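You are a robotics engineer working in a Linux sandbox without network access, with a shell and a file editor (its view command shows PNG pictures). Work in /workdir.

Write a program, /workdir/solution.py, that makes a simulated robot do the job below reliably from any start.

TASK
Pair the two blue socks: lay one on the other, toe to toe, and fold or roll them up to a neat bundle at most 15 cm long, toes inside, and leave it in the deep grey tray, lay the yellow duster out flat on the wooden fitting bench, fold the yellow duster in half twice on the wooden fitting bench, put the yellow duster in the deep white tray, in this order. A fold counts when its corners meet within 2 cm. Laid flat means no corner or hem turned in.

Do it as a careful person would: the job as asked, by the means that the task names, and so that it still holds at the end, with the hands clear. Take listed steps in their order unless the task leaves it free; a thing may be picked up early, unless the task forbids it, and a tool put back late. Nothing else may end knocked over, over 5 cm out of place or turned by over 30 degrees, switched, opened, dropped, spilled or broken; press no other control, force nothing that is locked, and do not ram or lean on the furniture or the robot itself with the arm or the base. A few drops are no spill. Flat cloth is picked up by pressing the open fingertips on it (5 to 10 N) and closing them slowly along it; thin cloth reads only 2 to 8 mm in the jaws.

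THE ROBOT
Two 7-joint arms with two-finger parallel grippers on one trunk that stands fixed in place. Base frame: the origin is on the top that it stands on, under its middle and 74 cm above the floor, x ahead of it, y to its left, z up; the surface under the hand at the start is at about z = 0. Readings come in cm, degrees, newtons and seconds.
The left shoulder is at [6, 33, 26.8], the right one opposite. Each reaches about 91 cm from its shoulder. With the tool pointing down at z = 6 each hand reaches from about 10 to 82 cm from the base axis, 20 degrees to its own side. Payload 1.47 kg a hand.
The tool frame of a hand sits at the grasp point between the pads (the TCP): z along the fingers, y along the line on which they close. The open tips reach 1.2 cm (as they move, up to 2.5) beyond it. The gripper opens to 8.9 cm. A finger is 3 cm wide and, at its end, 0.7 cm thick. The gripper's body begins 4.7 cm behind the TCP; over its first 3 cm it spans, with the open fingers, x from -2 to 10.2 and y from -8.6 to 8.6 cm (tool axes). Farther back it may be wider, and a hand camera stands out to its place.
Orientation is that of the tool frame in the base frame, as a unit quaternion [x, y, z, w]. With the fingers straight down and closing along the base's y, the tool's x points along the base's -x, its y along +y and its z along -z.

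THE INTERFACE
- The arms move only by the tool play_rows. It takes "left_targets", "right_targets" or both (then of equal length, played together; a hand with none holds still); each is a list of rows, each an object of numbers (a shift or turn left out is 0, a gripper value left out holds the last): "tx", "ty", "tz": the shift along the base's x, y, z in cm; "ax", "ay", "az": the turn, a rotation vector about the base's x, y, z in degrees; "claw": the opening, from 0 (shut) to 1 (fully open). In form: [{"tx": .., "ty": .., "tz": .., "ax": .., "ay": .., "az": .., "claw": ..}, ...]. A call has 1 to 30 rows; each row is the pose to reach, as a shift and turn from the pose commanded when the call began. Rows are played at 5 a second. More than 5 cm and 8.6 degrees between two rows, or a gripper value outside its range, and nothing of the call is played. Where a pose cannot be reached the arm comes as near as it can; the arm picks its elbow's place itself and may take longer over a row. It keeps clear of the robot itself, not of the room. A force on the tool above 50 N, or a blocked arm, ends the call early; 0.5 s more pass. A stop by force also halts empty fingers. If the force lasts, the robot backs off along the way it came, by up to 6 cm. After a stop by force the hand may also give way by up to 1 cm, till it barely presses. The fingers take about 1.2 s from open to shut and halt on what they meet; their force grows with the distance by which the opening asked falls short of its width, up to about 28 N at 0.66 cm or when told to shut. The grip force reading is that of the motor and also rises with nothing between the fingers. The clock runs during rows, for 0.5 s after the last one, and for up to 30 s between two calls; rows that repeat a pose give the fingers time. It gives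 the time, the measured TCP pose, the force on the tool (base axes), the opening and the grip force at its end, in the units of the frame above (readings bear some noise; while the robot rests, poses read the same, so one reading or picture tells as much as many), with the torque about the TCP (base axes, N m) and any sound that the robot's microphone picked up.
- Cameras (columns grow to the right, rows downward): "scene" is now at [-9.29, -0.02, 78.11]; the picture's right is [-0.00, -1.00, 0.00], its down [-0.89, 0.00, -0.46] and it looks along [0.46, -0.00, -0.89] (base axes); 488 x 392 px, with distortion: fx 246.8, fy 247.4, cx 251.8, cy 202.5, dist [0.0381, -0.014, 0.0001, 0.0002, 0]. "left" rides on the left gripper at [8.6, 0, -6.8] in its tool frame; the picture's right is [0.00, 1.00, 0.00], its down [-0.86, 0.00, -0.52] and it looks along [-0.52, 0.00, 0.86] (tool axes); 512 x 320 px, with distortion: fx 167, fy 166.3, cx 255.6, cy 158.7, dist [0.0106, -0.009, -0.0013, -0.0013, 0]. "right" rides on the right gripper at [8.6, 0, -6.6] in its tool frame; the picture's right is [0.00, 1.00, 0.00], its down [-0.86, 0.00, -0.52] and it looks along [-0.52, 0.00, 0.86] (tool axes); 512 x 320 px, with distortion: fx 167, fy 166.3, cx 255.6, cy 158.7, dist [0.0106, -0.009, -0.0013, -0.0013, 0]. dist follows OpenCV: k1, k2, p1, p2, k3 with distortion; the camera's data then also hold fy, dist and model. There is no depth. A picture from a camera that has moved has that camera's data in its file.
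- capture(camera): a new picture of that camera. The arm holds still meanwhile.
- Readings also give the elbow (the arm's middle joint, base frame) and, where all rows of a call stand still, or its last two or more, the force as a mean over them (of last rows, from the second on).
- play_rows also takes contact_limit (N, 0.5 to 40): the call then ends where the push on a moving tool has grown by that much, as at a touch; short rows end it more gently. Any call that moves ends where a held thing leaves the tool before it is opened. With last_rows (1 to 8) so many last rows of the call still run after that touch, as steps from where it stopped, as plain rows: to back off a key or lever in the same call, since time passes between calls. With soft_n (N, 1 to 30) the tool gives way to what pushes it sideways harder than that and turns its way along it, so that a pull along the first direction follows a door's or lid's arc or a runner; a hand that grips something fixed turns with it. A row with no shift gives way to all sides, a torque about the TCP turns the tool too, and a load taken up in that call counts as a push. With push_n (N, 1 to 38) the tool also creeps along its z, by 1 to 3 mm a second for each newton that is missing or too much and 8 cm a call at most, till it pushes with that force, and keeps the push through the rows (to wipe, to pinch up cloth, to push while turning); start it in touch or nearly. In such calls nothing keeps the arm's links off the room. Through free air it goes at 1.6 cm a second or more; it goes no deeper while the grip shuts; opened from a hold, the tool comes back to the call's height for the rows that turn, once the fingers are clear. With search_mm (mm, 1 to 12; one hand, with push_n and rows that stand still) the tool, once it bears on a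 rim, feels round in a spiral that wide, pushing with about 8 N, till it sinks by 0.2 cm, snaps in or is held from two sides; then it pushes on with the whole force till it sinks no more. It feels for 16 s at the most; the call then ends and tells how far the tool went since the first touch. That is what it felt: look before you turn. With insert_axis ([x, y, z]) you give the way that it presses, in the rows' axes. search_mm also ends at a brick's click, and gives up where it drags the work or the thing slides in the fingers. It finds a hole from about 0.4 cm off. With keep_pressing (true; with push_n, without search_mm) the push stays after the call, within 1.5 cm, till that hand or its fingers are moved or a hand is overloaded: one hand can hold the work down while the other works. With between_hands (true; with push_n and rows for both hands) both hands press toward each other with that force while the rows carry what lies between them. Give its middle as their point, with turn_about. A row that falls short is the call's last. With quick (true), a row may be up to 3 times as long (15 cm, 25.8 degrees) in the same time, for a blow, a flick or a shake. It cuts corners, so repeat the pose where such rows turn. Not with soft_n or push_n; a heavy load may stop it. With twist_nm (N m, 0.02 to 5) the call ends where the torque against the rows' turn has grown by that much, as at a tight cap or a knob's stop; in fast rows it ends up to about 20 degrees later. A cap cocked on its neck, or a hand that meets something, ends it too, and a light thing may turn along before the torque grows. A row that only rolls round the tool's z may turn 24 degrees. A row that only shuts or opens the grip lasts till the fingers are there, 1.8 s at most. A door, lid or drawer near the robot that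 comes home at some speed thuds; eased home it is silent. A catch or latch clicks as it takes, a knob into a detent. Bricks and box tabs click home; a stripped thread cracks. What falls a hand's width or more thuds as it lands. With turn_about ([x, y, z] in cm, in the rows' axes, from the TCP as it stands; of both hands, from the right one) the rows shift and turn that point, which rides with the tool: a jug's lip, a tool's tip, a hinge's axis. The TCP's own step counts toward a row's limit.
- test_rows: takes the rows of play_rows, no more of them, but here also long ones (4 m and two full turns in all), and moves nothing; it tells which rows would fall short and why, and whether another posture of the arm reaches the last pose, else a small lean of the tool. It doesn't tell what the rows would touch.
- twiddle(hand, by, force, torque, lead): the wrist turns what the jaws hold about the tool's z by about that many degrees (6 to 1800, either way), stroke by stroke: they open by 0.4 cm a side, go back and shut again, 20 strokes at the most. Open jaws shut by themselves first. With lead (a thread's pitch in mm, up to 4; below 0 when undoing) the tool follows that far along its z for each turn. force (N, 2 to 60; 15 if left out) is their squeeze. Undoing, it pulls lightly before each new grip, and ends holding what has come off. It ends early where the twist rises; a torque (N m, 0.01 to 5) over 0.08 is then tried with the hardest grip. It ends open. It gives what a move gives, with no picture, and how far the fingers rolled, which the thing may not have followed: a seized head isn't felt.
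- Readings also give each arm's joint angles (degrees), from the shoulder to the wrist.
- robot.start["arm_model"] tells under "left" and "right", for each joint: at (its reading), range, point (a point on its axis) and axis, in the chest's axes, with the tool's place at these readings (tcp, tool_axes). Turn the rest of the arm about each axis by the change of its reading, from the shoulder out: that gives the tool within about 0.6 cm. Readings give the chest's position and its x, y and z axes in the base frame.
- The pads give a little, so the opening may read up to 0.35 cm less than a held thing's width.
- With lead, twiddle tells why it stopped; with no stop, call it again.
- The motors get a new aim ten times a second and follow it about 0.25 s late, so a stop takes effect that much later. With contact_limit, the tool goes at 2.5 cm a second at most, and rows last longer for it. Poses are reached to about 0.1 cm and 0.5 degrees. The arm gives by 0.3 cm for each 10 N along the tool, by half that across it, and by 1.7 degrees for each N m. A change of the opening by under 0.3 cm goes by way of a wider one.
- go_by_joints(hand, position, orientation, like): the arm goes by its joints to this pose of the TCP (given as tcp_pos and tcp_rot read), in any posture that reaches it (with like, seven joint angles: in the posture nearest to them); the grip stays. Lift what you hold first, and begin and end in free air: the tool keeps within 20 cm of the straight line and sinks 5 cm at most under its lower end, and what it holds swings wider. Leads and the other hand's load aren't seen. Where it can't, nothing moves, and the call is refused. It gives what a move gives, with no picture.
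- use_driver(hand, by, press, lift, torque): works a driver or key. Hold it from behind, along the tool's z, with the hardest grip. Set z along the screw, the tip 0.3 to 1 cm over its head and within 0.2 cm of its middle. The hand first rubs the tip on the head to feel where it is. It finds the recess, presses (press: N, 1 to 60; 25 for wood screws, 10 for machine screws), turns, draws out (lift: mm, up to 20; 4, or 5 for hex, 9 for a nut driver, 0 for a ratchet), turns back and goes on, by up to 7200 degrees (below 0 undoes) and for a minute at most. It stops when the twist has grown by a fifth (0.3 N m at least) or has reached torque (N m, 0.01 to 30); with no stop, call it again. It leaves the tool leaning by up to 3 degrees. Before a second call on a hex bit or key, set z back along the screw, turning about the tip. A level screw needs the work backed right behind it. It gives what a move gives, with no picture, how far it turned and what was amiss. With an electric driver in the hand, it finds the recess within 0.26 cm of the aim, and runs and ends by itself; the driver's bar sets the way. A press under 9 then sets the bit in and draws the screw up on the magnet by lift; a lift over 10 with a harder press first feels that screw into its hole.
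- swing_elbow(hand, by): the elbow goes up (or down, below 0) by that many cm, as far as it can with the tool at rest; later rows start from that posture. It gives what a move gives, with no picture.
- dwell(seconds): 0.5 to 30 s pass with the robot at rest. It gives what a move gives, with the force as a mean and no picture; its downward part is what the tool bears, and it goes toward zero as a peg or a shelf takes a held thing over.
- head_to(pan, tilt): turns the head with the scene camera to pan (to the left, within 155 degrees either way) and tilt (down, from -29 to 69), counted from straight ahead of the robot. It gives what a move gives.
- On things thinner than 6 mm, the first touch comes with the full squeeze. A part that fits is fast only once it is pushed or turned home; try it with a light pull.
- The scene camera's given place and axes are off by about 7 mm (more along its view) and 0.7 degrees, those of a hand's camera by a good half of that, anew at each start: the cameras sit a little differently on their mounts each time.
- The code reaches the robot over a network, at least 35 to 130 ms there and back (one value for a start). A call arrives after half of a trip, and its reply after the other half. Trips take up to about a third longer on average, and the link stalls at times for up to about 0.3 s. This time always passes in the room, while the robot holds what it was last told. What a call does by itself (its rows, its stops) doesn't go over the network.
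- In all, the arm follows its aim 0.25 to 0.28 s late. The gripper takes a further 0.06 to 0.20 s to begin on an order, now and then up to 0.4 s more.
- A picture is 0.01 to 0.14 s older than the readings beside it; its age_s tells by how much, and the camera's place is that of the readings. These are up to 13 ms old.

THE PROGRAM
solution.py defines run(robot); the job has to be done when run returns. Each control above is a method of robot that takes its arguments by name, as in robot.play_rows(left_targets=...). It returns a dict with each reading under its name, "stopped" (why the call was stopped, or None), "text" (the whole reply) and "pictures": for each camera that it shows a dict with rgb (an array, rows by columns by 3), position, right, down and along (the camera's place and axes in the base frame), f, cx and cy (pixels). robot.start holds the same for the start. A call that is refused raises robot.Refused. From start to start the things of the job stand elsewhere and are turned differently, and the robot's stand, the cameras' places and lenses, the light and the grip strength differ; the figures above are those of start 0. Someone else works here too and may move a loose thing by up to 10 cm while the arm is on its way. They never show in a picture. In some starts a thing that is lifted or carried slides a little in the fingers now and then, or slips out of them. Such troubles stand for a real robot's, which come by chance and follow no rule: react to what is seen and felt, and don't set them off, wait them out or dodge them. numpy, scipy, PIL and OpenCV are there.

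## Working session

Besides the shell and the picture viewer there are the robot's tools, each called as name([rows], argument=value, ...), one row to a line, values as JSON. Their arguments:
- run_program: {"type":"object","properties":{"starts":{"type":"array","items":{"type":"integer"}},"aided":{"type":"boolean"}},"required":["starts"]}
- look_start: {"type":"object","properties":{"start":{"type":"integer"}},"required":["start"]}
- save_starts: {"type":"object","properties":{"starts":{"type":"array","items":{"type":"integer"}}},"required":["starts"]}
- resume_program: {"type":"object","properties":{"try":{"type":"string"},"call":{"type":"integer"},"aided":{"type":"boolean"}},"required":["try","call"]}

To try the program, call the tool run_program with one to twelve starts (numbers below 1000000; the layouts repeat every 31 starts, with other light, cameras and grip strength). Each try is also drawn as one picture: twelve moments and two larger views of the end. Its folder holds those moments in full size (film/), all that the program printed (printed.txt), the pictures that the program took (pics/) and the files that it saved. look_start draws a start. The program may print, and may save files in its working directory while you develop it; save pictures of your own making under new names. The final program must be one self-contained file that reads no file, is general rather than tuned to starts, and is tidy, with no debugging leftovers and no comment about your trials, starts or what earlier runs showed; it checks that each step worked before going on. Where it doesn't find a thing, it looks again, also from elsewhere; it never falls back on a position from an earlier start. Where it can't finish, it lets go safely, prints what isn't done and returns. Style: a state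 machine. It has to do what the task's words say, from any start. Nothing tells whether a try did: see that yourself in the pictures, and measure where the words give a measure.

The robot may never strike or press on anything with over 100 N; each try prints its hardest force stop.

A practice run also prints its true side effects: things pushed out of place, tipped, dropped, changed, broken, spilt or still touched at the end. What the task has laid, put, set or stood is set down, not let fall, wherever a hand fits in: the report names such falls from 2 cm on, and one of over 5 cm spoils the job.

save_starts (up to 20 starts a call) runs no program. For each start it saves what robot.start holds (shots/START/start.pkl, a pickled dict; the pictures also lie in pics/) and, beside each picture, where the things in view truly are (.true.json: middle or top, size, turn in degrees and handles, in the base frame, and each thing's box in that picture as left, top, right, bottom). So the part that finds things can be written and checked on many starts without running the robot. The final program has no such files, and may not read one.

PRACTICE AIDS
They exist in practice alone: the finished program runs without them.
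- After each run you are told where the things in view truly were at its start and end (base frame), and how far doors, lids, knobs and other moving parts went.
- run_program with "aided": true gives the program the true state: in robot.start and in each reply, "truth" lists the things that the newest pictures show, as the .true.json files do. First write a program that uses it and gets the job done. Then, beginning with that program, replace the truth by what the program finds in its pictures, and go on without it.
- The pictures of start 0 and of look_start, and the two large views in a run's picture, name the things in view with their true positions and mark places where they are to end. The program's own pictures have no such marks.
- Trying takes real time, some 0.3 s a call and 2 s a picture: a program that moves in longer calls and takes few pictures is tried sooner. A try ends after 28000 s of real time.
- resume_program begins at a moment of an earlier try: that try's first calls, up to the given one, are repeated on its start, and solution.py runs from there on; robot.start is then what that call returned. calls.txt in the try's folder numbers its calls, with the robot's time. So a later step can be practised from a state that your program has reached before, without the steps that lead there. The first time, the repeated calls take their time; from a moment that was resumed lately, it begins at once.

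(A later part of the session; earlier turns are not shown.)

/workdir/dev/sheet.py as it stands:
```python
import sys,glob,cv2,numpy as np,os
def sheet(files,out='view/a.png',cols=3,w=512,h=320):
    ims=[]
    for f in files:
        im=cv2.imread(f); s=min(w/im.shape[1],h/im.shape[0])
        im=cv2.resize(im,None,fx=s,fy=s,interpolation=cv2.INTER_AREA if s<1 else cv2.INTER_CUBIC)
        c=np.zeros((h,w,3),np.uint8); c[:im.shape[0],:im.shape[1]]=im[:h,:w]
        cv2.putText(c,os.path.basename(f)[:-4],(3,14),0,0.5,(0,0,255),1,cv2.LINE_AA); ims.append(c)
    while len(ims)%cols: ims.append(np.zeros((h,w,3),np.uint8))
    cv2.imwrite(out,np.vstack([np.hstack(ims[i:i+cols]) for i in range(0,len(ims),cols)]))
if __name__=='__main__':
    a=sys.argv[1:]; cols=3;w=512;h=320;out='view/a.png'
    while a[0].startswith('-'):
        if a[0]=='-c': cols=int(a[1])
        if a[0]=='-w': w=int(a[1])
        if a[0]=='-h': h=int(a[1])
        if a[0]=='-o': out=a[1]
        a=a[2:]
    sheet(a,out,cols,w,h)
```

run_program(starts=[0,31,62,93,124,155,186,217,248,279,310,341], aided=true)

```text
start 0: the program ran to its end; ended at 23 s after 13 calls; force stops 0; side effects: none; picture: runs/007_start0/film.png
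truly, at the start (base frame, cm): blue sock middle [40.0, 58.6, 0.3], its own corners (two of the hem, then the upper outer ends) [[21.9, 63.0, 0.6], [39.4, 50.2, 0.2], [59.4, 60.1, 0.3], [55.7, 66.7, 0.6]], the middle of its top edge [37.2, 59.8, 0.2], 100% lying open; blue sock middle [40.0, 46.9, 0.3], its own corners (two of the hem, then the upper outer ends) [[21.9, 51.3, 0.6], [39.4, 38.5, 0.2], [59.4, 48.4, 0.3], [55.7, 55.0, 0.6]], the middle of its top edge [37.2, 48.1, 0.2], 100% lying open; yellow duster middle [56.2, 32.4, 1.9], its own corners [[65.4, 38.7, 1.5], [64.7, 28.0, 0.3], [45.4, 26.5, 0.5], [60.3, 42.5, 1.5]], 30% lying open; wooden fitting bench top [34.5, -0.5, 0.0], turned -90.0 degrees; deep white tray top [25.5, 9.8, 0.4], turned -34.0 degrees; deep white tray middle [25.5, 9.8, 2.3], turned -34.0 degrees; deep grey tray middle [7.2, 54.9, 2.3], turned -92.0 degrees
truly, at the end (base frame, cm): deep grey tray top [7.2, 54.9, 0.4], turned -92.0 degrees; blue sock middle [38.1, 47.0, 1.1], its own corners (two of the hem, then the upper outer ends) [[24.6, 50.9, 0.5], [37.9, 39.7, 0.5], [54.7, 46.9, 0.6], [50.3, 46.2, 0.5]], the middle of its top edge [35.3, 48.9, 0.8], 85% lying open; blue sock middle [39.7, 47.0, 0.2], its own corners (two of the hem, then the upper outer ends) [[21.6, 51.3, 0.4], [39.1, 38.6, 0.1], [59.2, 48.4, 0.2], [55.5, 55.0, 0.6]], the middle of its top edge [37.0, 48.2, 0.2], 100% lying open; yellow duster middle [56.2, 32.4, 1.9], its own corners [[65.4, 38.7, 1.5], [64.7, 28.0, 0.3], [45.4, 26.5, 0.5], [60.3, 42.5, 1.5]], 30% lying open; wooden fitting bench top [34.5, -0.5, 0.0], turned -90.0 degrees; deep white tray top [25.5, 9.8, 0.4], turned -34.0 degrees; deep white tray middle [25.5, 9.8, 2.3], turned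 -34.0 degrees; deep grey tray middle [7.2, 54.9, 2.3], turned -92.0 degrees

start 31: the program ran to its end; ended at 26 s after 12 calls; force stops 0; side effects: none; picture: runs/007_start31/film.png
truly, at the start (base frame, cm): blue sock middle [40.0, 58.7, 0.3], its own corners (two of the hem, then the upper outer ends) [[21.9, 63.0, 0.6], [39.3, 50.2, 0.2], [59.4, 60.1, 0.3], [55.6, 66.7, 0.6]], the middle of its top edge [37.2, 59.8, 0.2], 100% lying open; blue sock middle [40.0, 47.0, 0.3], its own corners (two of the hem, then the upper outer ends) [[21.9, 51.3, 0.6], [39.3, 38.5, 0.2], [59.4, 48.4, 0.3], [55.6, 55.0, 0.6]], the middle of its top edge [37.2, 48.1, 0.2], 100% lying open; yellow duster middle [56.2, 32.5, 1.9], its own corners [[65.4, 38.7, 1.5], [64.6, 28.0, 0.3], [45.4, 26.5, 0.5], [60.3, 42.5, 1.5]], 30% lying open; wooden fitting bench top [34.5, -0.5, 0.0], turned -90.0 degrees; deep white tray top [25.4, 9.8, 0.4], turned -34.0 degrees; deep white tray middle [25.4, 9.8, 2.3], turned -34.0 degrees; deep grey tray middle [7.2, 54.9, 2.3], turned -92.0 degrees
truly, at the end (base frame, cm): deep grey tray top [7.2, 54.9, 0.4], turned -92.0 degrees; blue sock middle [38.8, 46.9, 1.1], its own corners (two of the hem, then the upper outer ends) [[25.3, 50.9, 0.5], [38.9, 40.1, 0.5], [55.1, 44.2, 0.3], [53.7, 44.1, 0.5]], the middle of its top edge [36.0, 49.2, 0.9], 83% lying open; blue sock middle [39.9, 47.0, 0.2], its own corners (two of the hem, then the upper outer ends) [[21.8, 51.3, 0.4], [39.3, 38.5, 0.1], [59.3, 48.5, 0.2], [55.6, 55.0, 0.6]], the middle of its top edge [37.1, 48.1, 0.1], 100% lying open; yellow duster middle [56.2, 32.5, 1.9], its own corners [[65.4, 38.7, 1.5], [64.6, 28.0, 0.3], [45.4, 26.5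, 0.5], [60.3, 42.5, 1.5]], 30% lying open; wooden fitting bench top [34.5, -0.5, 0.0], turned -90.0 degrees; deep white tray top [25.4, 9.8, 0.4], turned -34.0 degrees; deep white tray middle [25.4, 9.8, 2.3], turned -34.0 degrees; deep grey tray middle [7.2, 54.9, 2.3], turned -92.0 degrees

start 62: the program ran to its end; ended at 30 s after 12 calls; force stops 0; side effects: none; picture: runs/007_start62/film.png
truly, at the start (base frame, cm): blue sock middle [40.0, 58.7, 0.3], its own corners (two of the hem, then the upper outer ends) [[21.9, 63.0, 0.6], [39.3, 50.2, 0.2], [59.4, 60.1, 0.3], [55.6, 66.7, 0.6]], the middle of its top edge [37.2, 59.8, 0.2], 100% lying open; blue sock middle [40.0, 47.0, 0.3], its own corners (two of the hem, then the upper outer ends) [[21.9, 51.3, 0.6], [39.3, 38.5, 0.2], [59.4, 48.4, 0.3], [55.6, 55.0, 0.6]], the middle of its top edge [37.2, 48.1, 0.2], 100% lying open; yellow duster middle [56.2, 32.5, 1.9], its own corners [[65.4, 38.7, 1.5], [64.6, 28.0, 0.3], [45.4, 26.5, 0.5], [60.3, 42.5, 1.5]], 30% lying open; wooden fitting bench top [34.5, -0.5, 0.0], turned -90.0 degrees; deep white tray top [25.4, 9.8, 0.4], turned -34.0 degrees; deep white tray middle [25.4, 9.8, 2.3], turned -34.0 degrees; deep grey tray middle [7.2, 54.9, 2.3], turned -92.0 degrees
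truly, at the end (base frame, cm): deep grey tray top [7.2, 54.9, 0.4], turned -92.0 degrees; blue sock middle [38.8, 45.3, 1.1], its own corners (two of the hem, then the upper outer ends) [[24.5, 51.0, 0.5], [38.2, 38.7, 0.4], [53.7, 41.6, 0.2], [50.7, 41.0, 0.2]], the middle of its top edge [36.5, 48.2, 0.9], 85% lying open; blue sock middle [39.7, 47.1, 0.2], its own corners (two of the hem, then the upper outer ends) [[21.6, 51.7, 0.4], [39.0, 38.7, 0.1], [59.1, 48.4, 0.2], [55.5, 55.0, 0.6]], the middle of its top edge [36.9, 48.3, 0.2], 100% lying open; yellow duster middle [56.2, 32.5, 1.9], its own corners [[65.4, 38.7, 1.5], [64.6, 28.0, 0.3], [45.4, 26.5, 0.5], [60.4, 42.4, 1.4]], 30% lying open; wooden fitting bench top [34.5, -0.5, 0.0], turned -90.0 degrees; deep white tray top [25.4, 9.8, 0.4], turned -34.0 degrees; deep white tray middle [25.4, 9.8, 2.3], turned -34.0 degrees; deep grey tray middle [7.2, 54.9, 2.3], turned -92.0 degrees

start 93: the program ran to its end; ended at 27 s after 13 calls; force stops 0; side effects: none; picture: runs/007_start93/film.png
truly, at the start (base frame, cm): blue sock middle [40.0, 58.7, 0.3], its own corners (two of the hem, then the upper outer ends) [[21.9, 63.0, 0.6], [39.3, 50.2, 0.2], [59.4, 60.1, 0.3], [55.6, 66.7, 0.6]], the middle of its top edge [37.2, 59.8, 0.2], 100% lying open; blue sock middle [40.0, 47.0, 0.3], its own corners (two of the hem, then the upper outer ends) [[21.9, 51.3, 0.6], [39.3, 38.5, 0.2], [59.4, 48.4, 0.3], [55.6, 55.0, 0.6]], the middle of its top edge [37.2, 48.1, 0.2], 100% lying open; yellow duster middle [56.2, 32.5, 1.9], its own corners [[65.4, 38.7, 1.5], [64.6, 28.0, 0.3], [45.4, 26.5, 0.5], [60.3, 42.5, 1.5]], 30% lying open; wooden fitting bench top [34.5,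 -0.5, 0.0], turned -90.0 degrees; deep white tray top [25.4, 9.8, 0.4], turned -34.0 degrees; deep white tray middle [25.4, 9.8, 2.3], turned -34.0 degrees
truly, at the end (base frame, cm): deep grey tray top [7.2, 54.9, 0.4], turned -92.0 degrees; blue sock middle [40.6, 50.3, 0.8], its own corners (two of the hem, then the upper outer ends) [[23.1, 55.0, 0.6], [38.2, 43.7, 1.3], [55.6, 48.5, 0.5], [55.6, 53.3, 0.6]], the middle of its top edge [38.4, 52.8, 0.4], 89% lying open; blue sock middle [40.0, 47.0, 0.2], its own corners (two of the hem, then the upper outer ends) [[21.9, 51.3, 0.4], [39.4, 38.5, 0.2], [59.4, 48.5, 0.2], [55.6, 55.1, 0.3]], the middle of its top edge [37.2, 48.1, 0.1], 100% lying open; yellow duster middle [56.2, 32.5, 1.9], its own corners [[65.4, 38.7, 1.5], [64.6, 28.0, 0.3], [45.4, 26.5, 0.5], [60.3, 42.5, 1.5]], 30% lying open; wooden fitting bench top [34.5, -0.5, 0.0], turned -90.0 degrees; deep white tray top [25.4, 9.8, 0.4], turned -34.0 degrees; deep white tray middle [25.4, 9.8, 2.3], turned -34.0 degrees; deep grey tray middle [7.2, 54.9, 2.3], turned -92.0 degrees

start 124: the program ran to its end; ended at 24 s after 13 calls; force stops 0; side effects: none; picture: runs/007_start124/film.png
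truly, at the start (base frame, cm): blue sock middle [40.0, 58.6, 0.3], its own corners (two of the hem, then the upper outer ends) [[21.9, 63.0, 0.6], [39.4, 50.2, 0.2], [59.4, 60.1, 0.3], [55.7, 66.7, 0.6]], the middle of its top edge [37.2, 59.8, 0.2], 100% lying open; blue sock middle [40.0, 46.9, 0.3], its own corners (two of the hem, then the upper outer ends) [[21.9, 51.3, 0.6], [39.4, 38.5, 0.2], [59.4, 48.4, 0.3], [55.7, 55.0, 0.6]], the middle of its top edge [37.2, 48.1, 0.2], 100% lying open; yellow duster middle [56.2, 32.4, 1.9], its own corners [[65.4, 38.7, 1.5], [64.7, 28.0, 0.3], [45.4, 26.5, 0.5], [60.3, 42.5, 1.5]], 30% lying open; wooden fitting bench top [34.5, -0.5, 0.0], turned -90.0 degrees; deep white tray top [25.5, 9.8, 0.4], turned -34.0 degrees; deep white tray middle [25.5, 9.8, 2.3], turned -34.0 degrees; deep grey tray middle [7.2, 54.9, 2.3], turned -92.0 degrees
truly, at the end (base frame, cm): deep grey tray top [7.2, 54.9, 0.4], turned -92.0 degrees; blue sock middle [40.0, 58.6, 0.3], its own corners (two of the hem, then the upper outer ends) [[21.9, 63.0, 0.6], [39.4, 50.2, 0.2], [59.4, 60.1, 0.3], [55.7, 66.7, 0.6]], the middle of its top edge [37.2, 59.8, 0.2], 100% lying open; blue sock middle [40.0, 46.9, 0.3], its own corners (two of the hem, then the upper outer ends) [[21.9, 51.3, 0.6], [39.4, 38.5, 0.2], [59.4, 48.4, 0.3], [55.7, 55.0, 0.6]], the middle of its top edge [37.2, 48.1, 0.2], 100% lying open; yellow duster middle [54.1, 7.2, 0.8], its own corners [[71.4, 5.3, 0.3], [56.0, -7.1, 0.3], [52.2, 6.6, 0.3], [51.7, 27.1, 0.5]], 70% lying open; wooden fitting bench top [34.5, -0.5, 0.0], turned -90.0 degrees; deep white tray top [25.5, 9.8, 0.4], turned -34.0 degrees; deep white tray middle [25.5, 9.8, 2.3], turned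 -34.0 degrees

start 155: the program ran to its end; ended at 28 s after 13 calls; force stops 0; side effects: none; picture: runs/007_start155/film.png
truly, at the start (base frame, cm): blue sock middle [40.0, 58.7, 0.3], its own corners (two of the hem, then the upper outer ends) [[21.9, 63.0, 0.6], [39.3, 50.2, 0.2], [59.4, 60.1, 0.3], [55.6, 66.7, 0.6]], the middle of its top edge [37.2, 59.8, 0.2], 100% lying open; blue sock middle [40.0, 47.0, 0.3], its own corners (two of the hem, then the upper outer ends) [[21.9, 51.3, 0.6], [39.3, 38.5, 0.2], [59.4, 48.4, 0.3], [55.6, 55.0, 0.6]], the middle of its top edge [37.2, 48.1, 0.2], 100% lying open; yellow duster middle [56.2, 32.5, 1.9], its own corners [[65.4, 38.7, 1.5], [64.6, 28.0, 0.3], [45.4, 26.5, 0.5], [60.3, 42.5, 1.5]], 30% lying open; wooden fitting bench top [34.5, -0.5, 0.0], turned -90.0 degrees; deep white tray top [25.4, 9.8, 0.4], turned -34.0 degrees; deep white tray middle [25.4, 9.8, 2.3], turned -34.0 degrees
truly, at the end (base frame, cm): deep grey tray top [7.2, 54.9, 0.4], turned -92.0 degrees; blue sock middle [40.0, 58.7, 0.3], its own corners (two of the hem, then the upper outer ends) [[21.9, 63.0, 0.6], [39.3, 50.2, 0.2], [59.4, 60.1, 0.3], [55.6, 66.7, 0.6]], the middle of its top edge [37.2, 59.8, 0.2], 100% lying open; blue sock middle [40.0, 47.0, 0.3], its own corners (two of the hem, then the upper outer ends) [[21.9, 51.3, 0.6], [39.3, 38.5, 0.2], [59.4, 48.4, 0.3], [55.6, 55.0, 0.6]], the middle of its top edge [37.2, 48.1, 0.2], 100% lying open; yellow duster middle [54.6, 8.9, 1.1], its own corners [[59.8, 24.3, 2.4], [48.4, 8.6, 0.3], [55.1, -8.7, 2.8], [60.9, 16.5, 1.4]], 38% lying open; wooden fitting bench top [34.5, -0.5, 0.0], turned -90.0 degrees; deep white tray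 top [25.4, 9.8, 0.4], turned -34.0 degrees; deep white tray middle [25.4, 9.8, 2.3], turned -34.0 degrees

start 186: the program ran to its end; ended at 25 s after 13 calls; force stops 0; side effects: none; picture: runs/007_start186/film.png
truly, at the start (base frame, cm): blue sock middle [40.0, 58.6, 0.3], its own corners (two of the hem, then the upper outer ends) [[21.9, 63.0, 0.6], [39.4, 50.2, 0.2], [59.4, 60.1, 0.3], [55.7, 66.7, 0.6]], the middle of its top edge [37.2, 59.8, 0.2], 100% lying open; blue sock middle [40.0, 46.9, 0.3], its own corners (two of the hem, then the upper outer ends) [[21.9, 51.3, 0.6], [39.4, 38.5, 0.2], [59.4, 48.4, 0.3], [55.7, 55.0, 0.6]], the middle of its top edge [37.2, 48.1, 0.2], 100% lying open; yellow duster middle [56.2, 32.4, 1.9], its own corners [[65.4, 38.7, 1.5], [64.7, 28.0, 0.3], [45.4, 26.5, 0.5], [60.3, 42.5, 1.5]], 30% lying open; wooden fitting bench top [34.5, -0.5, 0.0], turned -90.0 degrees; deep white tray top [25.5, 9.8, 0.4], turned -34.0 degrees; deep white tray middle [25.5, 9.8, 2.3], turned -34.0 degrees; deep grey tray middle [7.2, 54.9, 2.3], turned -92.0 degrees
truly, at the end (base frame, cm): deep grey tray top [7.2, 54.9, 0.4], turned -92.0 degrees; blue sock middle [40.0, 58.6, 0.3], its own corners (two of the hem, then the upper outer ends) [[21.9, 63.0, 0.6], [39.4, 50.2, 0.2], [59.4, 60.1, 0.3], [55.7, 66.7, 0.6]], the middle of its top edge [37.2, 59.8, 0.2], 100% lying open; blue sock middle [40.0, 46.9, 0.3], its own corners (two of the hem, then the upper outer ends) [[21.9, 51.3, 0.6], [39.4, 38.5, 0.2], [59.4, 48.4, 0.3], [55.7, 55.0, 0.6]], the middle of its top edge [37.2, 48.1, 0.2], 100% lying open; yellow duster middle [52.7, 2.9, 0.9], its own corners [[43.5, 11.5, 0.3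], [62.8, 19.5, 1.0], [42.7, 7.3, 1.0], [49.1, -16.6, 2.5]], 50% lying open; wooden fitting bench top [34.5, -0.5, 0.0], turned -90.0 degrees; deep white tray top [25.5, 9.8, 0.4], turned -34.0 degrees; deep white tray middle [25.5, 9.8, 2.3], turned -34.0 degrees

start 217: the program ran to its end; ended at 19 s after 9 calls; force stops 0; side effects: none; picture: runs/007_start217/film.png
truly, at the start (base frame, cm): blue sock middle [40.0, 58.6, 0.3], its own corners (two of the hem, then the upper outer ends) [[21.9, 63.0, 0.6], [39.4, 50.2, 0.2], [59.4, 60.1, 0.3], [55.7, 66.7, 0.6]], the middle of its top edge [37.2, 59.8, 0.2], 100% lying open; blue sock middle [40.0, 46.9, 0.3], its own corners (two of the hem, then the upper outer ends) [[21.9, 51.3, 0.6], [39.4, 38.5, 0.2], [59.4, 48.4, 0.3], [55.7, 55.0, 0.6]], the middle of its top edge [37.2, 48.1, 0.2], 100% lying open; yellow duster middle [56.2, 32.4, 1.9], its own corners [[65.4, 38.7, 1.5], [64.7, 28.0, 0.3], [45.4, 26.5, 0.5], [60.3, 42.5, 1.5]], 30% lying open; wooden fitting bench top [34.5, -0.5, 0.0], turned -90.0 degrees; deep white tray top [25.5, 9.8, 0.4], turned -34.0 degrees; deep white tray middle [25.5, 9.8, 2.3], turned -34.0 degrees; deep grey tray middle [7.2, 54.9, 2.3], turned -92.0 degrees
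truly, at the end (base frame, cm): deep grey tray top [7.2, 54.9, 0.4], turned -92.0 degrees; blue sock middle [40.0, 58.6, 0.3], its own corners (two of the hem, then the upper outer ends) [[21.9, 63.0, 0.6], [39.4, 50.2, 0.2], [59.4, 60.1, 0.3], [55.7, 66.7, 0.6]], the middle of its top edge [37.2, 59.8, 0.2], 100% lying open; blue sock middle [40.0, 46.9, 0.3], its own corners (two of the hem, then the upper outer ends) [[21.9, 51.3, 0.6], [39.4, 38.5, 0.2], [59.4, 48.4, 0.3], [55.7, 55.0, 0.6]], the middle of its top edge [37.2, 48.1, 0.2], 100% lying open; yellow duster middle [55.5, 9.2, 0.9], its own corners [[71.4, 9.0, 0.3], [57.6, -6.3, 0.3], [40.0, 14.7, 0.5], [63.0, 24.4, 1.0]], 67% lying open; wooden fitting bench top [34.5, -0.5, 0.0], turned -90.0 degrees; deep white tray top [25.5, 9.8, 0.4], turned -34.0 degrees; deep white tray middle [25.5, 9.8, 2.3], turned -34.0 degrees

start 248: the program crashed; ended at 15 s after 6 calls; force stops 0; side effects: none; picture: runs/007_start248/film.png
truly, at the start (base frame, cm): blue sock middle [40.0, 58.6, 0.3], its own corners (two of the hem, then the upper outer ends) [[21.9, 63.0, 0.6], [39.4, 50.2, 0.2], [59.4, 60.1, 0.3], [55.7, 66.7, 0.6]], the middle of its top edge [37.2, 59.8, 0.2], 100% lying open; blue sock middle [40.0, 46.9, 0.3], its own corners (two of the hem, then the upper outer ends) [[21.9, 51.3, 0.6], [39.4, 38.5, 0.2], [59.4, 48.4, 0.3], [55.7, 55.0, 0.6]], the middle of its top edge [37.2, 48.1, 0.2], 100% lying open; yellow duster middle [56.2, 32.4, 1.9], its own corners [[65.4, 38.7, 1.5], [64.7, 28.0, 0.3], [45.4, 26.5, 0.5], [60.3, 42.5, 1.5]], 30% lying open; wooden fitting bench top [34.5, -0.5, 0.0], turned -90.0 degrees; deep white tray top [25.5, 9.8, 0.4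], turned -34.0 degrees; deep white tray middle [25.5, 9.8, 2.3], turned -34.0 degrees; deep grey tray middle [7.2, 54.9, 2.3], turned -92.0 degrees
truly, at the end (base frame, cm): deep grey tray top [7.2, 54.9, 0.4], turned -92.0 degrees; blue sock middle [40.0, 58.6, 0.3], its own corners (two of the hem, then the upper outer ends) [[21.9, 63.0, 0.6], [39.4, 50.2, 0.2], [59.4, 60.1, 0.3], [55.7, 66.7, 0.6]], the middle of its top edge [37.2, 59.8, 0.2], 100% lying open; blue sock middle [40.0, 46.9, 0.3], its own corners (two of the hem, then the upper outer ends) [[21.9, 51.3, 0.5], [39.4, 38.5, 0.2], [59.4, 48.4, 0.2], [55.7, 55.0, 0.6]], the middle of its top edge [37.2, 48.1, 0.2], 100% lying open; yellow duster middle [53.4, 12.9, 0.8], its own corners [[63.4, 21.8, 1.1], [64.1, 17.7, 0.3], [50.0, -6.3, 0.3], [37.1, 17.0, 0.5]], 65% lying open; wooden fitting bench top [34.5, -0.5, 0.0], turned -90.0 degrees; deep white tray top [25.5, 9.8, 0.4], turned -34.0 degrees; deep white tray middle [25.5, 9.8, 2.3], turned -34.0 degrees
Traceback (most recent call last):
  File "solution.py", line 139, in run
    go(b,3,left=[pose(np.r_[c[0],5],c[1]),pose([58 if s==7 else 50,10,6],-180),pose([55,-6,1],-180)])
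    ~~^^^^^^^^^^^^^^^^^^^^^^^^^^^^^^^^^^^^^^^^^^^^^^^^^^^^^^^^^^^^^^^^^^^^^^^^^^^^^^^^^^^^^^^^^^^^^^^
  File "solution.py", line 83, in go
    if r['stopped']: raise RuntimeError(r['stopped'])
                     ^^^^^^^^^^^^^^^^^^^^^^^^^^^^^^^^
RuntimeError: stopped in row 19 (left hand): the held thing left the tool; the commanded pose is now the measured one

start 279: the program ran to its end; ended at 16 s after 8 calls; force stops 0; side effects: none; picture: runs/007_start279/film.png
truly, at the start (base frame, cm): blue sock middle [40.0, 58.7, 0.3], its own corners (two of the hem, then the upper outer ends) [[21.9, 63.0, 0.6], [39.3, 50.2, 0.2], [59.4, 60.1, 0.3], [55.6, 66.7, 0.6]], the middle of its top edge [37.2, 59.8, 0.2], 100% lying open; blue sock middle [40.0, 47.0, 0.3], its own corners (two of the hem, then the upper outer ends) [[21.9, 51.3, 0.6], [39.3, 38.5, 0.2], [59.4, 48.4, 0.3], [55.6, 55.0, 0.6]], the middle of its top edge [37.2, 48.1, 0.2], 100% lying open; yellow duster middle [56.2, 32.5, 1.9], its own corners [[65.4, 38.7, 1.5], [64.6, 28.0, 0.3], [45.4, 26.5, 0.5], [60.3, 42.5, 1.5]], 30% lying open; wooden fitting bench top [34.5, -0.5, 0.0], turned -90.0 degrees; deep white tray top [25.4, 9.8, 0.4], turned -34.0 degrees; deep white tray middle [25.4, 9.8, 2.3], turned -34.0 degrees; deep grey tray middle [7.2, 54.9, 2.3], turned -92.0 degrees
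truly, at the end (base frame, cm): deep grey tray top [7.2, 54.9, 0.4], turned -92.0 degrees; blue sock middle [40.0, 58.7, 0.3], its own corners (two of the hem, then the upper outer ends) [[21.9, 63.0, 0.6], [39.3, 50.2, 0.2], [59.4, 60.1, 0.3], [55.6, 66.7, 0.6]], the middle of its top edge [37.2, 59.8, 0.2], 100% lying open; blue sock middle [40.0, 47.0, 0.3], its own corners (two of the hem, then the upper outer ends) [[21.9, 51.3, 0.6], [39.3, 38.5, 0.2], [59.4, 48.4, 0.3], [55.6, 55.0, 0.6]], the middle of its top edge [37.2, 48.1, 0.2], 100% lying open; yellow duster middle [55.4, 4.4, 1.8], its own corners [[65.5, 11.7, 1.0], [62.5, 1.5, 0.3], [46.0, -2.3, 0.4], [56.8, 13.8, 0.3]], 35% lying open; wooden fitting bench top [34.5, -0.5, 0.0], turned -90.0 degrees; deep white tray top [25.4, 9.8, 0.4], turned -34.0 degrees; deep white tray middle [25.4, 9.8, 2.3], turned -34.0 degrees

start 310: the program ran to its end; ended at 20 s after 16 calls; force stops 0; side effects: duster is still touched; picture: runs/007_start310/film.png
truly, at the start (base frame, cm): blue sock middle [40.0, 58.7, 0.3], its own corners (two of the hem, then the upper outer ends) [[21.9, 63.0, 0.6], [39.3, 50.2, 0.2], [59.4, 60.1, 0.3], [55.6, 66.7, 0.6]], the middle of its top edge [37.2, 59.8, 0.2], 100% lying open; blue sock middle [40.0, 47.0, 0.3], its own corners (two of the hem, then the upper outer ends) [[21.9, 51.3, 0.6], [39.3, 38.5, 0.2], [59.4, 48.4, 0.3], [55.6, 55.0, 0.6]], the middle of its top edge [37.2, 48.1, 0.2], 100% lying open; yellow duster middle [56.2, 32.5, 1.9], its own corners [[65.4, 38.7, 1.5], [64.6, 28.0, 0.3], [45.4, 26.5, 0.5], [60.3, 42.5, 1.5]], 30% lying open; wooden fitting bench top [34.5, -0.5, 0.0], turned -90.0 degrees; deep white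 tray top [25.4, 9.8, 0.4], turned -34.0 degrees; deep white tray middle [25.4, 9.8, 2.3], turned -34.0 degrees; deep grey tray middle [7.2, 54.9, 2.3], turned -92.0 degrees
truly, at the end (base frame, cm): deep grey tray top [7.2, 54.9, 0.4], turned -92.0 degrees; blue sock middle [40.0, 58.7, 0.3], its own corners (two of the hem, then the upper outer ends) [[21.9, 63.0, 0.6], [39.3, 50.2, 0.2], [59.4, 60.1, 0.3], [55.6, 66.7, 0.6]], the middle of its top edge [37.2, 59.8, 0.2], 100% lying open; blue sock middle [40.0, 47.0, 0.3], its own corners (two of the hem, then the upper outer ends) [[21.9, 51.3, 0.6], [39.3, 38.5, 0.2], [59.4, 48.4, 0.3], [55.6, 55.0, 0.6]], the middle of its top edge [37.2, 48.1, 0.2], 100% lying open; yellow duster middle [55.1, 21.7, 18.6], its own corners [[53.9, 35.6, 4.8], [55.6, 9.8, 4.3], [53.9, 9.2, 28.4], [55.1, 33.9, 32.2]], 11% lying open; wooden fitting bench top [34.5, -0.5, 0.0], turned -90.0 degrees; deep white tray top [25.4, 9.8, 0.4], turned -34.0 degrees; deep white tray middle [25.4, 9.8, 2.3], turned -34.0 degrees

start 341: the program ran to its end; ended at 19 s after 14 calls; force stops 0; side effects: none; picture: runs/007_start341/film.png
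truly, at the start (base frame, cm): blue sock middle [40.0, 58.7, 0.3], its own corners (two of the hem, then the upper outer ends) [[21.9, 63.0, 0.6], [39.3, 50.2, 0.2], [59.4, 60.1, 0.3], [55.6, 66.7, 0.6]], the middle of its top edge [37.2, 59.8, 0.2], 100% lying open; blue sock middle [40.0, 47.0, 0.3], its own corners (two of the hem, then the upper outer ends) [[21.9, 51.3, 0.6], [39.3, 38.5, 0.2], [59.4, 48.4, 0.3], [55.6, 55.0, 0.6]], the middle of its top edge [37.2, 48.1, 0.2], 100% lying open; yellow duster middle [56.2, 32.5, 1.9], its own corners [[65.4, 38.7, 1.5], [64.6, 28.0, 0.3], [45.4, 26.5, 0.5], [60.3, 42.5, 1.5]], 30% lying open; wooden fitting bench top [34.5, -0.5, 0.0], turned -90.0 degrees; deep white tray top [25.4, 9.8, 0.4], turned -34.0 degrees; deep white tray middle [25.4, 9.8, 2.3], turned -34.0 degrees
truly, at the end (base frame, cm): deep grey tray top [7.2, 54.9, 0.4], turned -92.0 degrees; blue sock middle [40.0, 58.7, 0.3], its own corners (two of the hem, then the upper outer ends) [[21.9, 63.0, 0.6], [39.3, 50.2, 0.2], [59.4, 60.1, 0.3], [55.6, 66.7, 0.6]], the middle of its top edge [37.2, 59.8, 0.2], 100% lying open; blue sock middle [39.8, 47.4, 0.3], its own corners (two of the hem, then the upper outer ends) [[23.6, 50.9, 0.6], [39.3, 39.2, 0.1], [58.8, 49.2, 0.4], [55.6, 54.7, 1.0]], the middle of its top edge [36.9, 48.5, 0.1], 100% lying open; yellow duster middle [56.2, 32.5, 1.9], its own corners [[65.4, 38.7, 1.5], [64.6, 28.0, 0.3], [45.4, 26.5, 0.5], [60.3, 42.5, 1.5]], 30% lying open; wooden fitting bench top [34.5, -0.5, 0.0], turned -90.0 degrees; deep white tray top [25.4, 9.8, 0.4], turned -34.0 degrees; deep white tray middle [25.4, 9.8, 2.3], turned -34.0 degrees; deep grey tray middle [7.2, 54.9, 2.3], turned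 -92.0 degrees
```

```bash
cd /workdir; for s in 0 31 62 93 124 155 186 217 248 279 310 341; do echo -n "$s: "; head -1 runs/007_start$s/log.txt | cut -c19-30 | tr '\n' ' '; tail -1 runs/007_start$s/log.txt | cut -c1-20; done;  for s in 0 62 248 310 341; do echo $s; grep -v "   T\|capture" runs/007_start$s/log.txt | cut -c1-170; done | cut -d' ' -f1,3- | head -60; grep -A0 "falls\|row" runs/007_start93/log.txt | head -1 | cut -c1-900; F=""; for s in 0 31 62 93 124 155 186 217 248 279 310 341; do F="$F $(ls runs/007_start$s/pics/*_left.png | tail -1)"; done; python3 dev/sheet.py -c 4 -w 480 -h 300 $F
```

```text
0:  05:59:45 20 Tue Dec 22 06:02:05 
31:  05:59:17 20 Tue Dec 22 06:02:11 
62:  05:59:17 20 Tue Dec 22 06:03:02 
93:  05:59:17 20 Tue Dec 22 06:02:22 
124:  05:59:47 20 Tue Dec 22 06:01:19 
155:  05:59:44 20 Tue Dec 22 06:01:41 
186:  05:59:17 20 Tue Dec 22 06:00:53 
217:  05:59:46 20 Tue Dec 22 06:00:51 
248:  05:59:17 20 [6] play_rows real 2
279:  05:59:17 20 Tue Dec 22 06:00:26 
310: 2 05:59:47 2 Tue Dec 22 06:01:29 
341: 2 05:59:47 2 Tue Dec 22 06:01:21 
0
start Tue Dec 22 05:59:45 2026
[1] real 9.2 sim 4.1   left [25.18, 61.92, 3.36] F[-0.5, 0.9, -0.2] w3.47 g0.0
[2] real 8.4 sim 5.5 stopped in row 3 (left hand): the force on the tool changed by as much  left [25.11, 61.83, 2.75] F[-0.3, 0.2, 2.0] w3.47 g0.2
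surface
[3] real 11.7 sim 6.7   left [24.96, 61.76, 2.7] F[0.3, 1.3, 4.1] w0.39 g6.3
[5] real 33.3 sim 11.2   left [50.78, 56.36, 37.77] F[-0.1, -0.5, 0.0] w0.39 g5.4
[6] real 14.7 sim 13.3   left [50.92, 44.49, 37.99] F[1.2, 0.3, 0.0] w0.39 g5.7
[9] real 37.2 sim 18.1   left [23.85, 50.24, 3.27] F[0.4, 0.5, 0.7] w0.39 g5.7
[11] real 12.5 sim 20.4   left [23.94, 50.33, 13.31] F[-0.1, 0.1, -0.3] w2.99 g0.1
[12] real 4.5 sim 22.7   left [40.02, 44.74, 25.91] F[-0.4, 0.1, 0.7] w8.88 g0.0
Tue 22 06:02:05 2026
62
start Tue Dec 22 05:59:17 2026
[1] real 7.3 sim 3.9   left [25.0, 61.75, 3.39] F[0.3, 0.7, 1.0] w3.49 g0.0
[2] real 106.0 sim 15.1   left [25.2, 61.46, 2.73] F[0.6, -0.1, 4.2] w0.47 g2.8
[4] real 34.3 sim 18.7   left [48.79, 50.01, 37.87] F[0.2, -0.1, -0.3] w0.44 g1.6
[5] real 11.8 sim 20.5   left [50.66, 37.86, 37.91] F[0.5, 0.1, 0.6] w0.44 g2.0
[8] real 35.5 sim 25.9   left [24.27, 50.28, 3.37] F[-1.7, 1.3, -0.8] w0.31 g19.8
[10] real 15.4 sim 28.1   left [24.37, 50.13, 13.47] F[-0.2, 0.7, 0.1] w3.01 g0.1
[11] real 2.9 sim 29.7   left [40.03, 45.1, 25.9] F[0.2, -0.1, -0.1] w8.88 g0.1
Tue 22 06:03:02 2026
248
start Tue Dec 22 05:59:17 2026
[1] real 3.5 sim 2.4   right [39.79, -35.04, 24.5] F[0.0, 0.4, 0.3] w8.86 g0.0
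[2] real 8.6 sim 6.3   left [47.57, 26.16, 4.89] F[0.9, -0.6, 0.0] w3.47 g0.1
[3] real 9.3 sim 8.2 stopped in row 6 (left hand): the force on the tool changed by as much  left [47.6, 25.97, 3.01] F[-1.2, -0.4, 2.1] w3.44 g0.2
surface
[4] real 8.1 sim 9.6   left [47.83, 26.0, 2.99] F[0.9, -0.5, 5.0] w0.41 g9.1
[6] real 24.9 sim 14.5 stopped in row 19 (left hand): the held thing left the tool; the comma  left [54.64, -5.95, 3.03] F[-0.3, -0.2, -0.2] w0.09 g0.0
310
start Tue Dec 22 05:59:47 2026
[1] real 4.4 sim 3.0   left [55.06, 49.98, 22.45] F[0.0, -0.5, 0.4] w8.86 g0.1
[2] real 7.7 sim 6.1   left [58.18, 40.66, 4.95] F[0.6, -0.3, 0.0] w3.47 g0.1 right [47.12, 25.82, 5.05] F[0.1, -0.1, 0.4] w3.49 g0.0
[3] real 9.9 sim 8.2 stopped in row 6 (left hand): the force on the tool changed by as much  left [58.4, 40.49, 2.47] F[-0.8, -0.8, 2.3] w3.47 g0.1
surface
[4] real 9.1 sim 10.3 stopped in row 7 (right hand): the force on the tool changed by as muc  right [47.14, 25.92, 2.88] F[-0.2, 0.3, 1.7] w3.51 g0.4
surface
[5] real 15.5 sim 12.4   left [58.4, 40.54, 2.5] F[0.4, -0.8, 3.9] w0.64 g15.3 right [46.89, 25.85, 2.82] F[0.4, 0.9, 3.2] w0.4 g28.3
[8] real 23.3 sim 15.9   left [54.97, 29.29, 31.36] F[3.0, -12.6, -1.9] w0.64 g14.8 right [54.42, 8.65, 31.34] F[-2.6, 11.2, 2.3] w0.5 g28.1
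[12] real 6.3 sim 17.0   left [54.98, 30.34, 31.3] F[3.8, -21.4, -1.9] w0.82 g19.9 right [54.69, 8.59, 31.6] F[-4.9, 21.1, 2.0] w0.69 g27.4
[13] real 6.9 sim 18.0   left [55.08, 31.66, 31.45] F[5.1, -25.2, -2.6] w1.02 g27.2 right [54.99, 8.29, 31.52] F[-4.7, 24.0, 2.6] w0.39 g27.6
[14] real 5.3 sim 19.0   left [55.02, 32.87, 31.53] F[3.8, -27.2, -1.7] w0.87 g21.2 right [54.9, 8.08, 31.37] F[-4.3, 26.9, 1.8] w0.39 g27.9
[15] real 4.8 sim 19.9   left [55.06, 33.54, 31.37] F[4.4, -32.6, -2.9] w0.98 g23.8 right [54.76, 8.39, 31.58] F[-5.3, 33.4, 2.0] w0.39 g27.5
Tue 22 06:01:29 2026
341
start Tue Dec 22 05:59:47 2026
[1] real 4.4 sim 2.4   left [57.25, 51.39, 3.58] F[0.2, -0.1, 0.6] w2.49 g0.1
[2] real 14.0 sim 4.4   left [56.89, 51.39, 2.73] F[-0.2, -1.3, 3.2] w0.2 g27.4
[4] real 12.1 sim 6.2   left [56.88, 51.31, 2.84] F[-0.5, 0.2, 0.0] w0.17 g27.8
[5] real 12.1 sim 8.5   left [56.86, 51.39, 12.89] F[-0.6, 0.5, 0.0] w2.97 g0.0
[7] real 4.5 sim 11.0   left [23.35, 50.85, 3.62] F[-0.4, 1.2, -0.5] w2.52 g0.0
[8] real 15.0 sim 13.2   left [23.71, 50.72, 2.69] F[0.5, -1.1, 3.1] w0.24 g28.1
[10] real 12.7 sim 15.0   left [23.5, 50.6, 2.77] F[0.3, 0.1, 0.6] w0.24 g28.5
[11] real 8.9 sim 17.0   left [23.47, 50.7, 12.69] F[0.5, -0.1, 0.0] w3.05 g0.0
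[13] real 2.7 sim 18.6   left [39.81, 44.79, 25.94] F[0.7, 0.5, 0.4] w8.9 g0.0
Tue 22 06:01:21 2026
{'stopped': None, 'text': 'left hand would fall short: row 2, 3 (row 2: the arm is stretched; short by 5.6 cm and 0.0 degrees; another posture of the arm reaches the last pose)', 'left hand would fall short': 'row 2, 3 (row 2: the arm is stretched; short by 5.6 cm and 0.0 degrees; another posture of the arm reaches the last pose)', 'truth': [{'name': 'blue sock', 'centre': [40.0, 58.7, 0.3], 'corners': [[22.2, 63.4, 0.6], [23.3, 57.7, 0.5], [59.4, 60.1, 0.3], [55.6, 66.7, 0.6]], 'top_z': 1.0, 'own_corners': [[21.9, 63.0, 0.6], [39.3, 50.2, 0.2], [59.4, 60.1, 0.3], [55.6, 66.7, 0.6]], 'lies_open': 1.0, 'neck': [37.2, 59.8, 0.2]}, {'name': 'blue sock', 'centre': [40.0, 47.0, 0.3], 'corners': [[22.2, 51.7, 0.6], [23.3, 46.0, 0.5], [59.4, 48.4, 0.3], [55.6, 55.0, 0.6]], 'top_z': 1.0, 'own_corners': [[21.9, 51.3, 0.6], [39.3, 38.5, 0.2], [59.4, 48.4, 0.3], [55.6, 55.0, 0.6]], 'lies_open': 1.0
```

View /workdir/view/a.png

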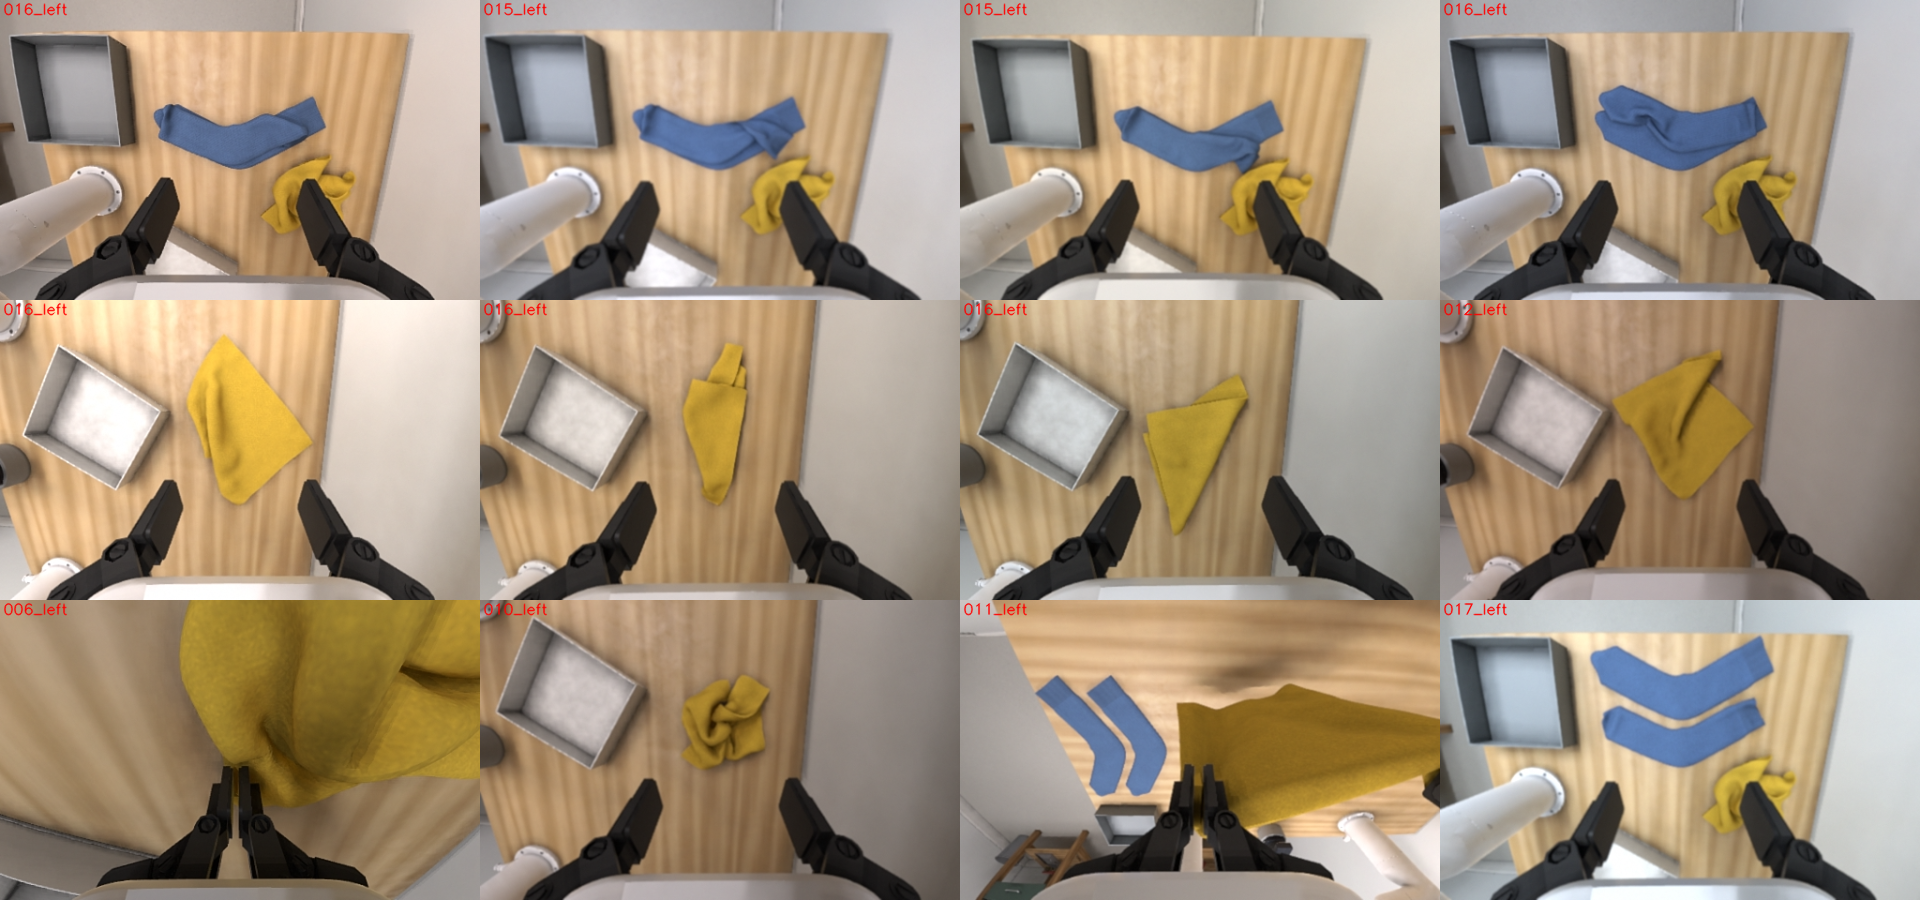

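```bash
cd /workdir && python3 dev/sheet.py -c 4 -w 480 -h 300 runs/007_start341/pics/0{0[1-9],[1-9]*}_left.png runs/007_start0/pics/0{0[1-9],[1-9]*}_left.png runs/007_start93/pics/0{0[1-9],[1-9]*}_left.png | head; for s in 0 31 62 93; do grep -A3 "capture" runs/007_start$s/log.txt | grep "T blue" | awk 'NR==4||NR==3' | awk '$NF<0.5'; done
```

```text
     T blue [[52.3, 44.8, 34.1], [51.2, 36.2, 21.5], [56.3, 44.3, 3.6], [50.3, 45.3, 5.9]] top 37.0 open 0.19
     T blue [[56.1, 44.2, 34.1], [55.7, 35.5, 21.4], [57.3, 42.7, 3.3], [63.1, 43.1, 6.1]] top 37.0 open 0.18
     T blue [[51.7, 37.5, 34.1], [52.2, 31.3, 19.9], [55.6, 40.0, 3.1], [49.6, 40.2, 5.4]] top 36.8 open 0.19
     T blue [[20.4, 43.7, 4.4], [26.6, 40.1, 18.0], [27.7, 41.7, 33.4], [26.9, 46.0, 35.5]] top 37.0 open 0.15
```

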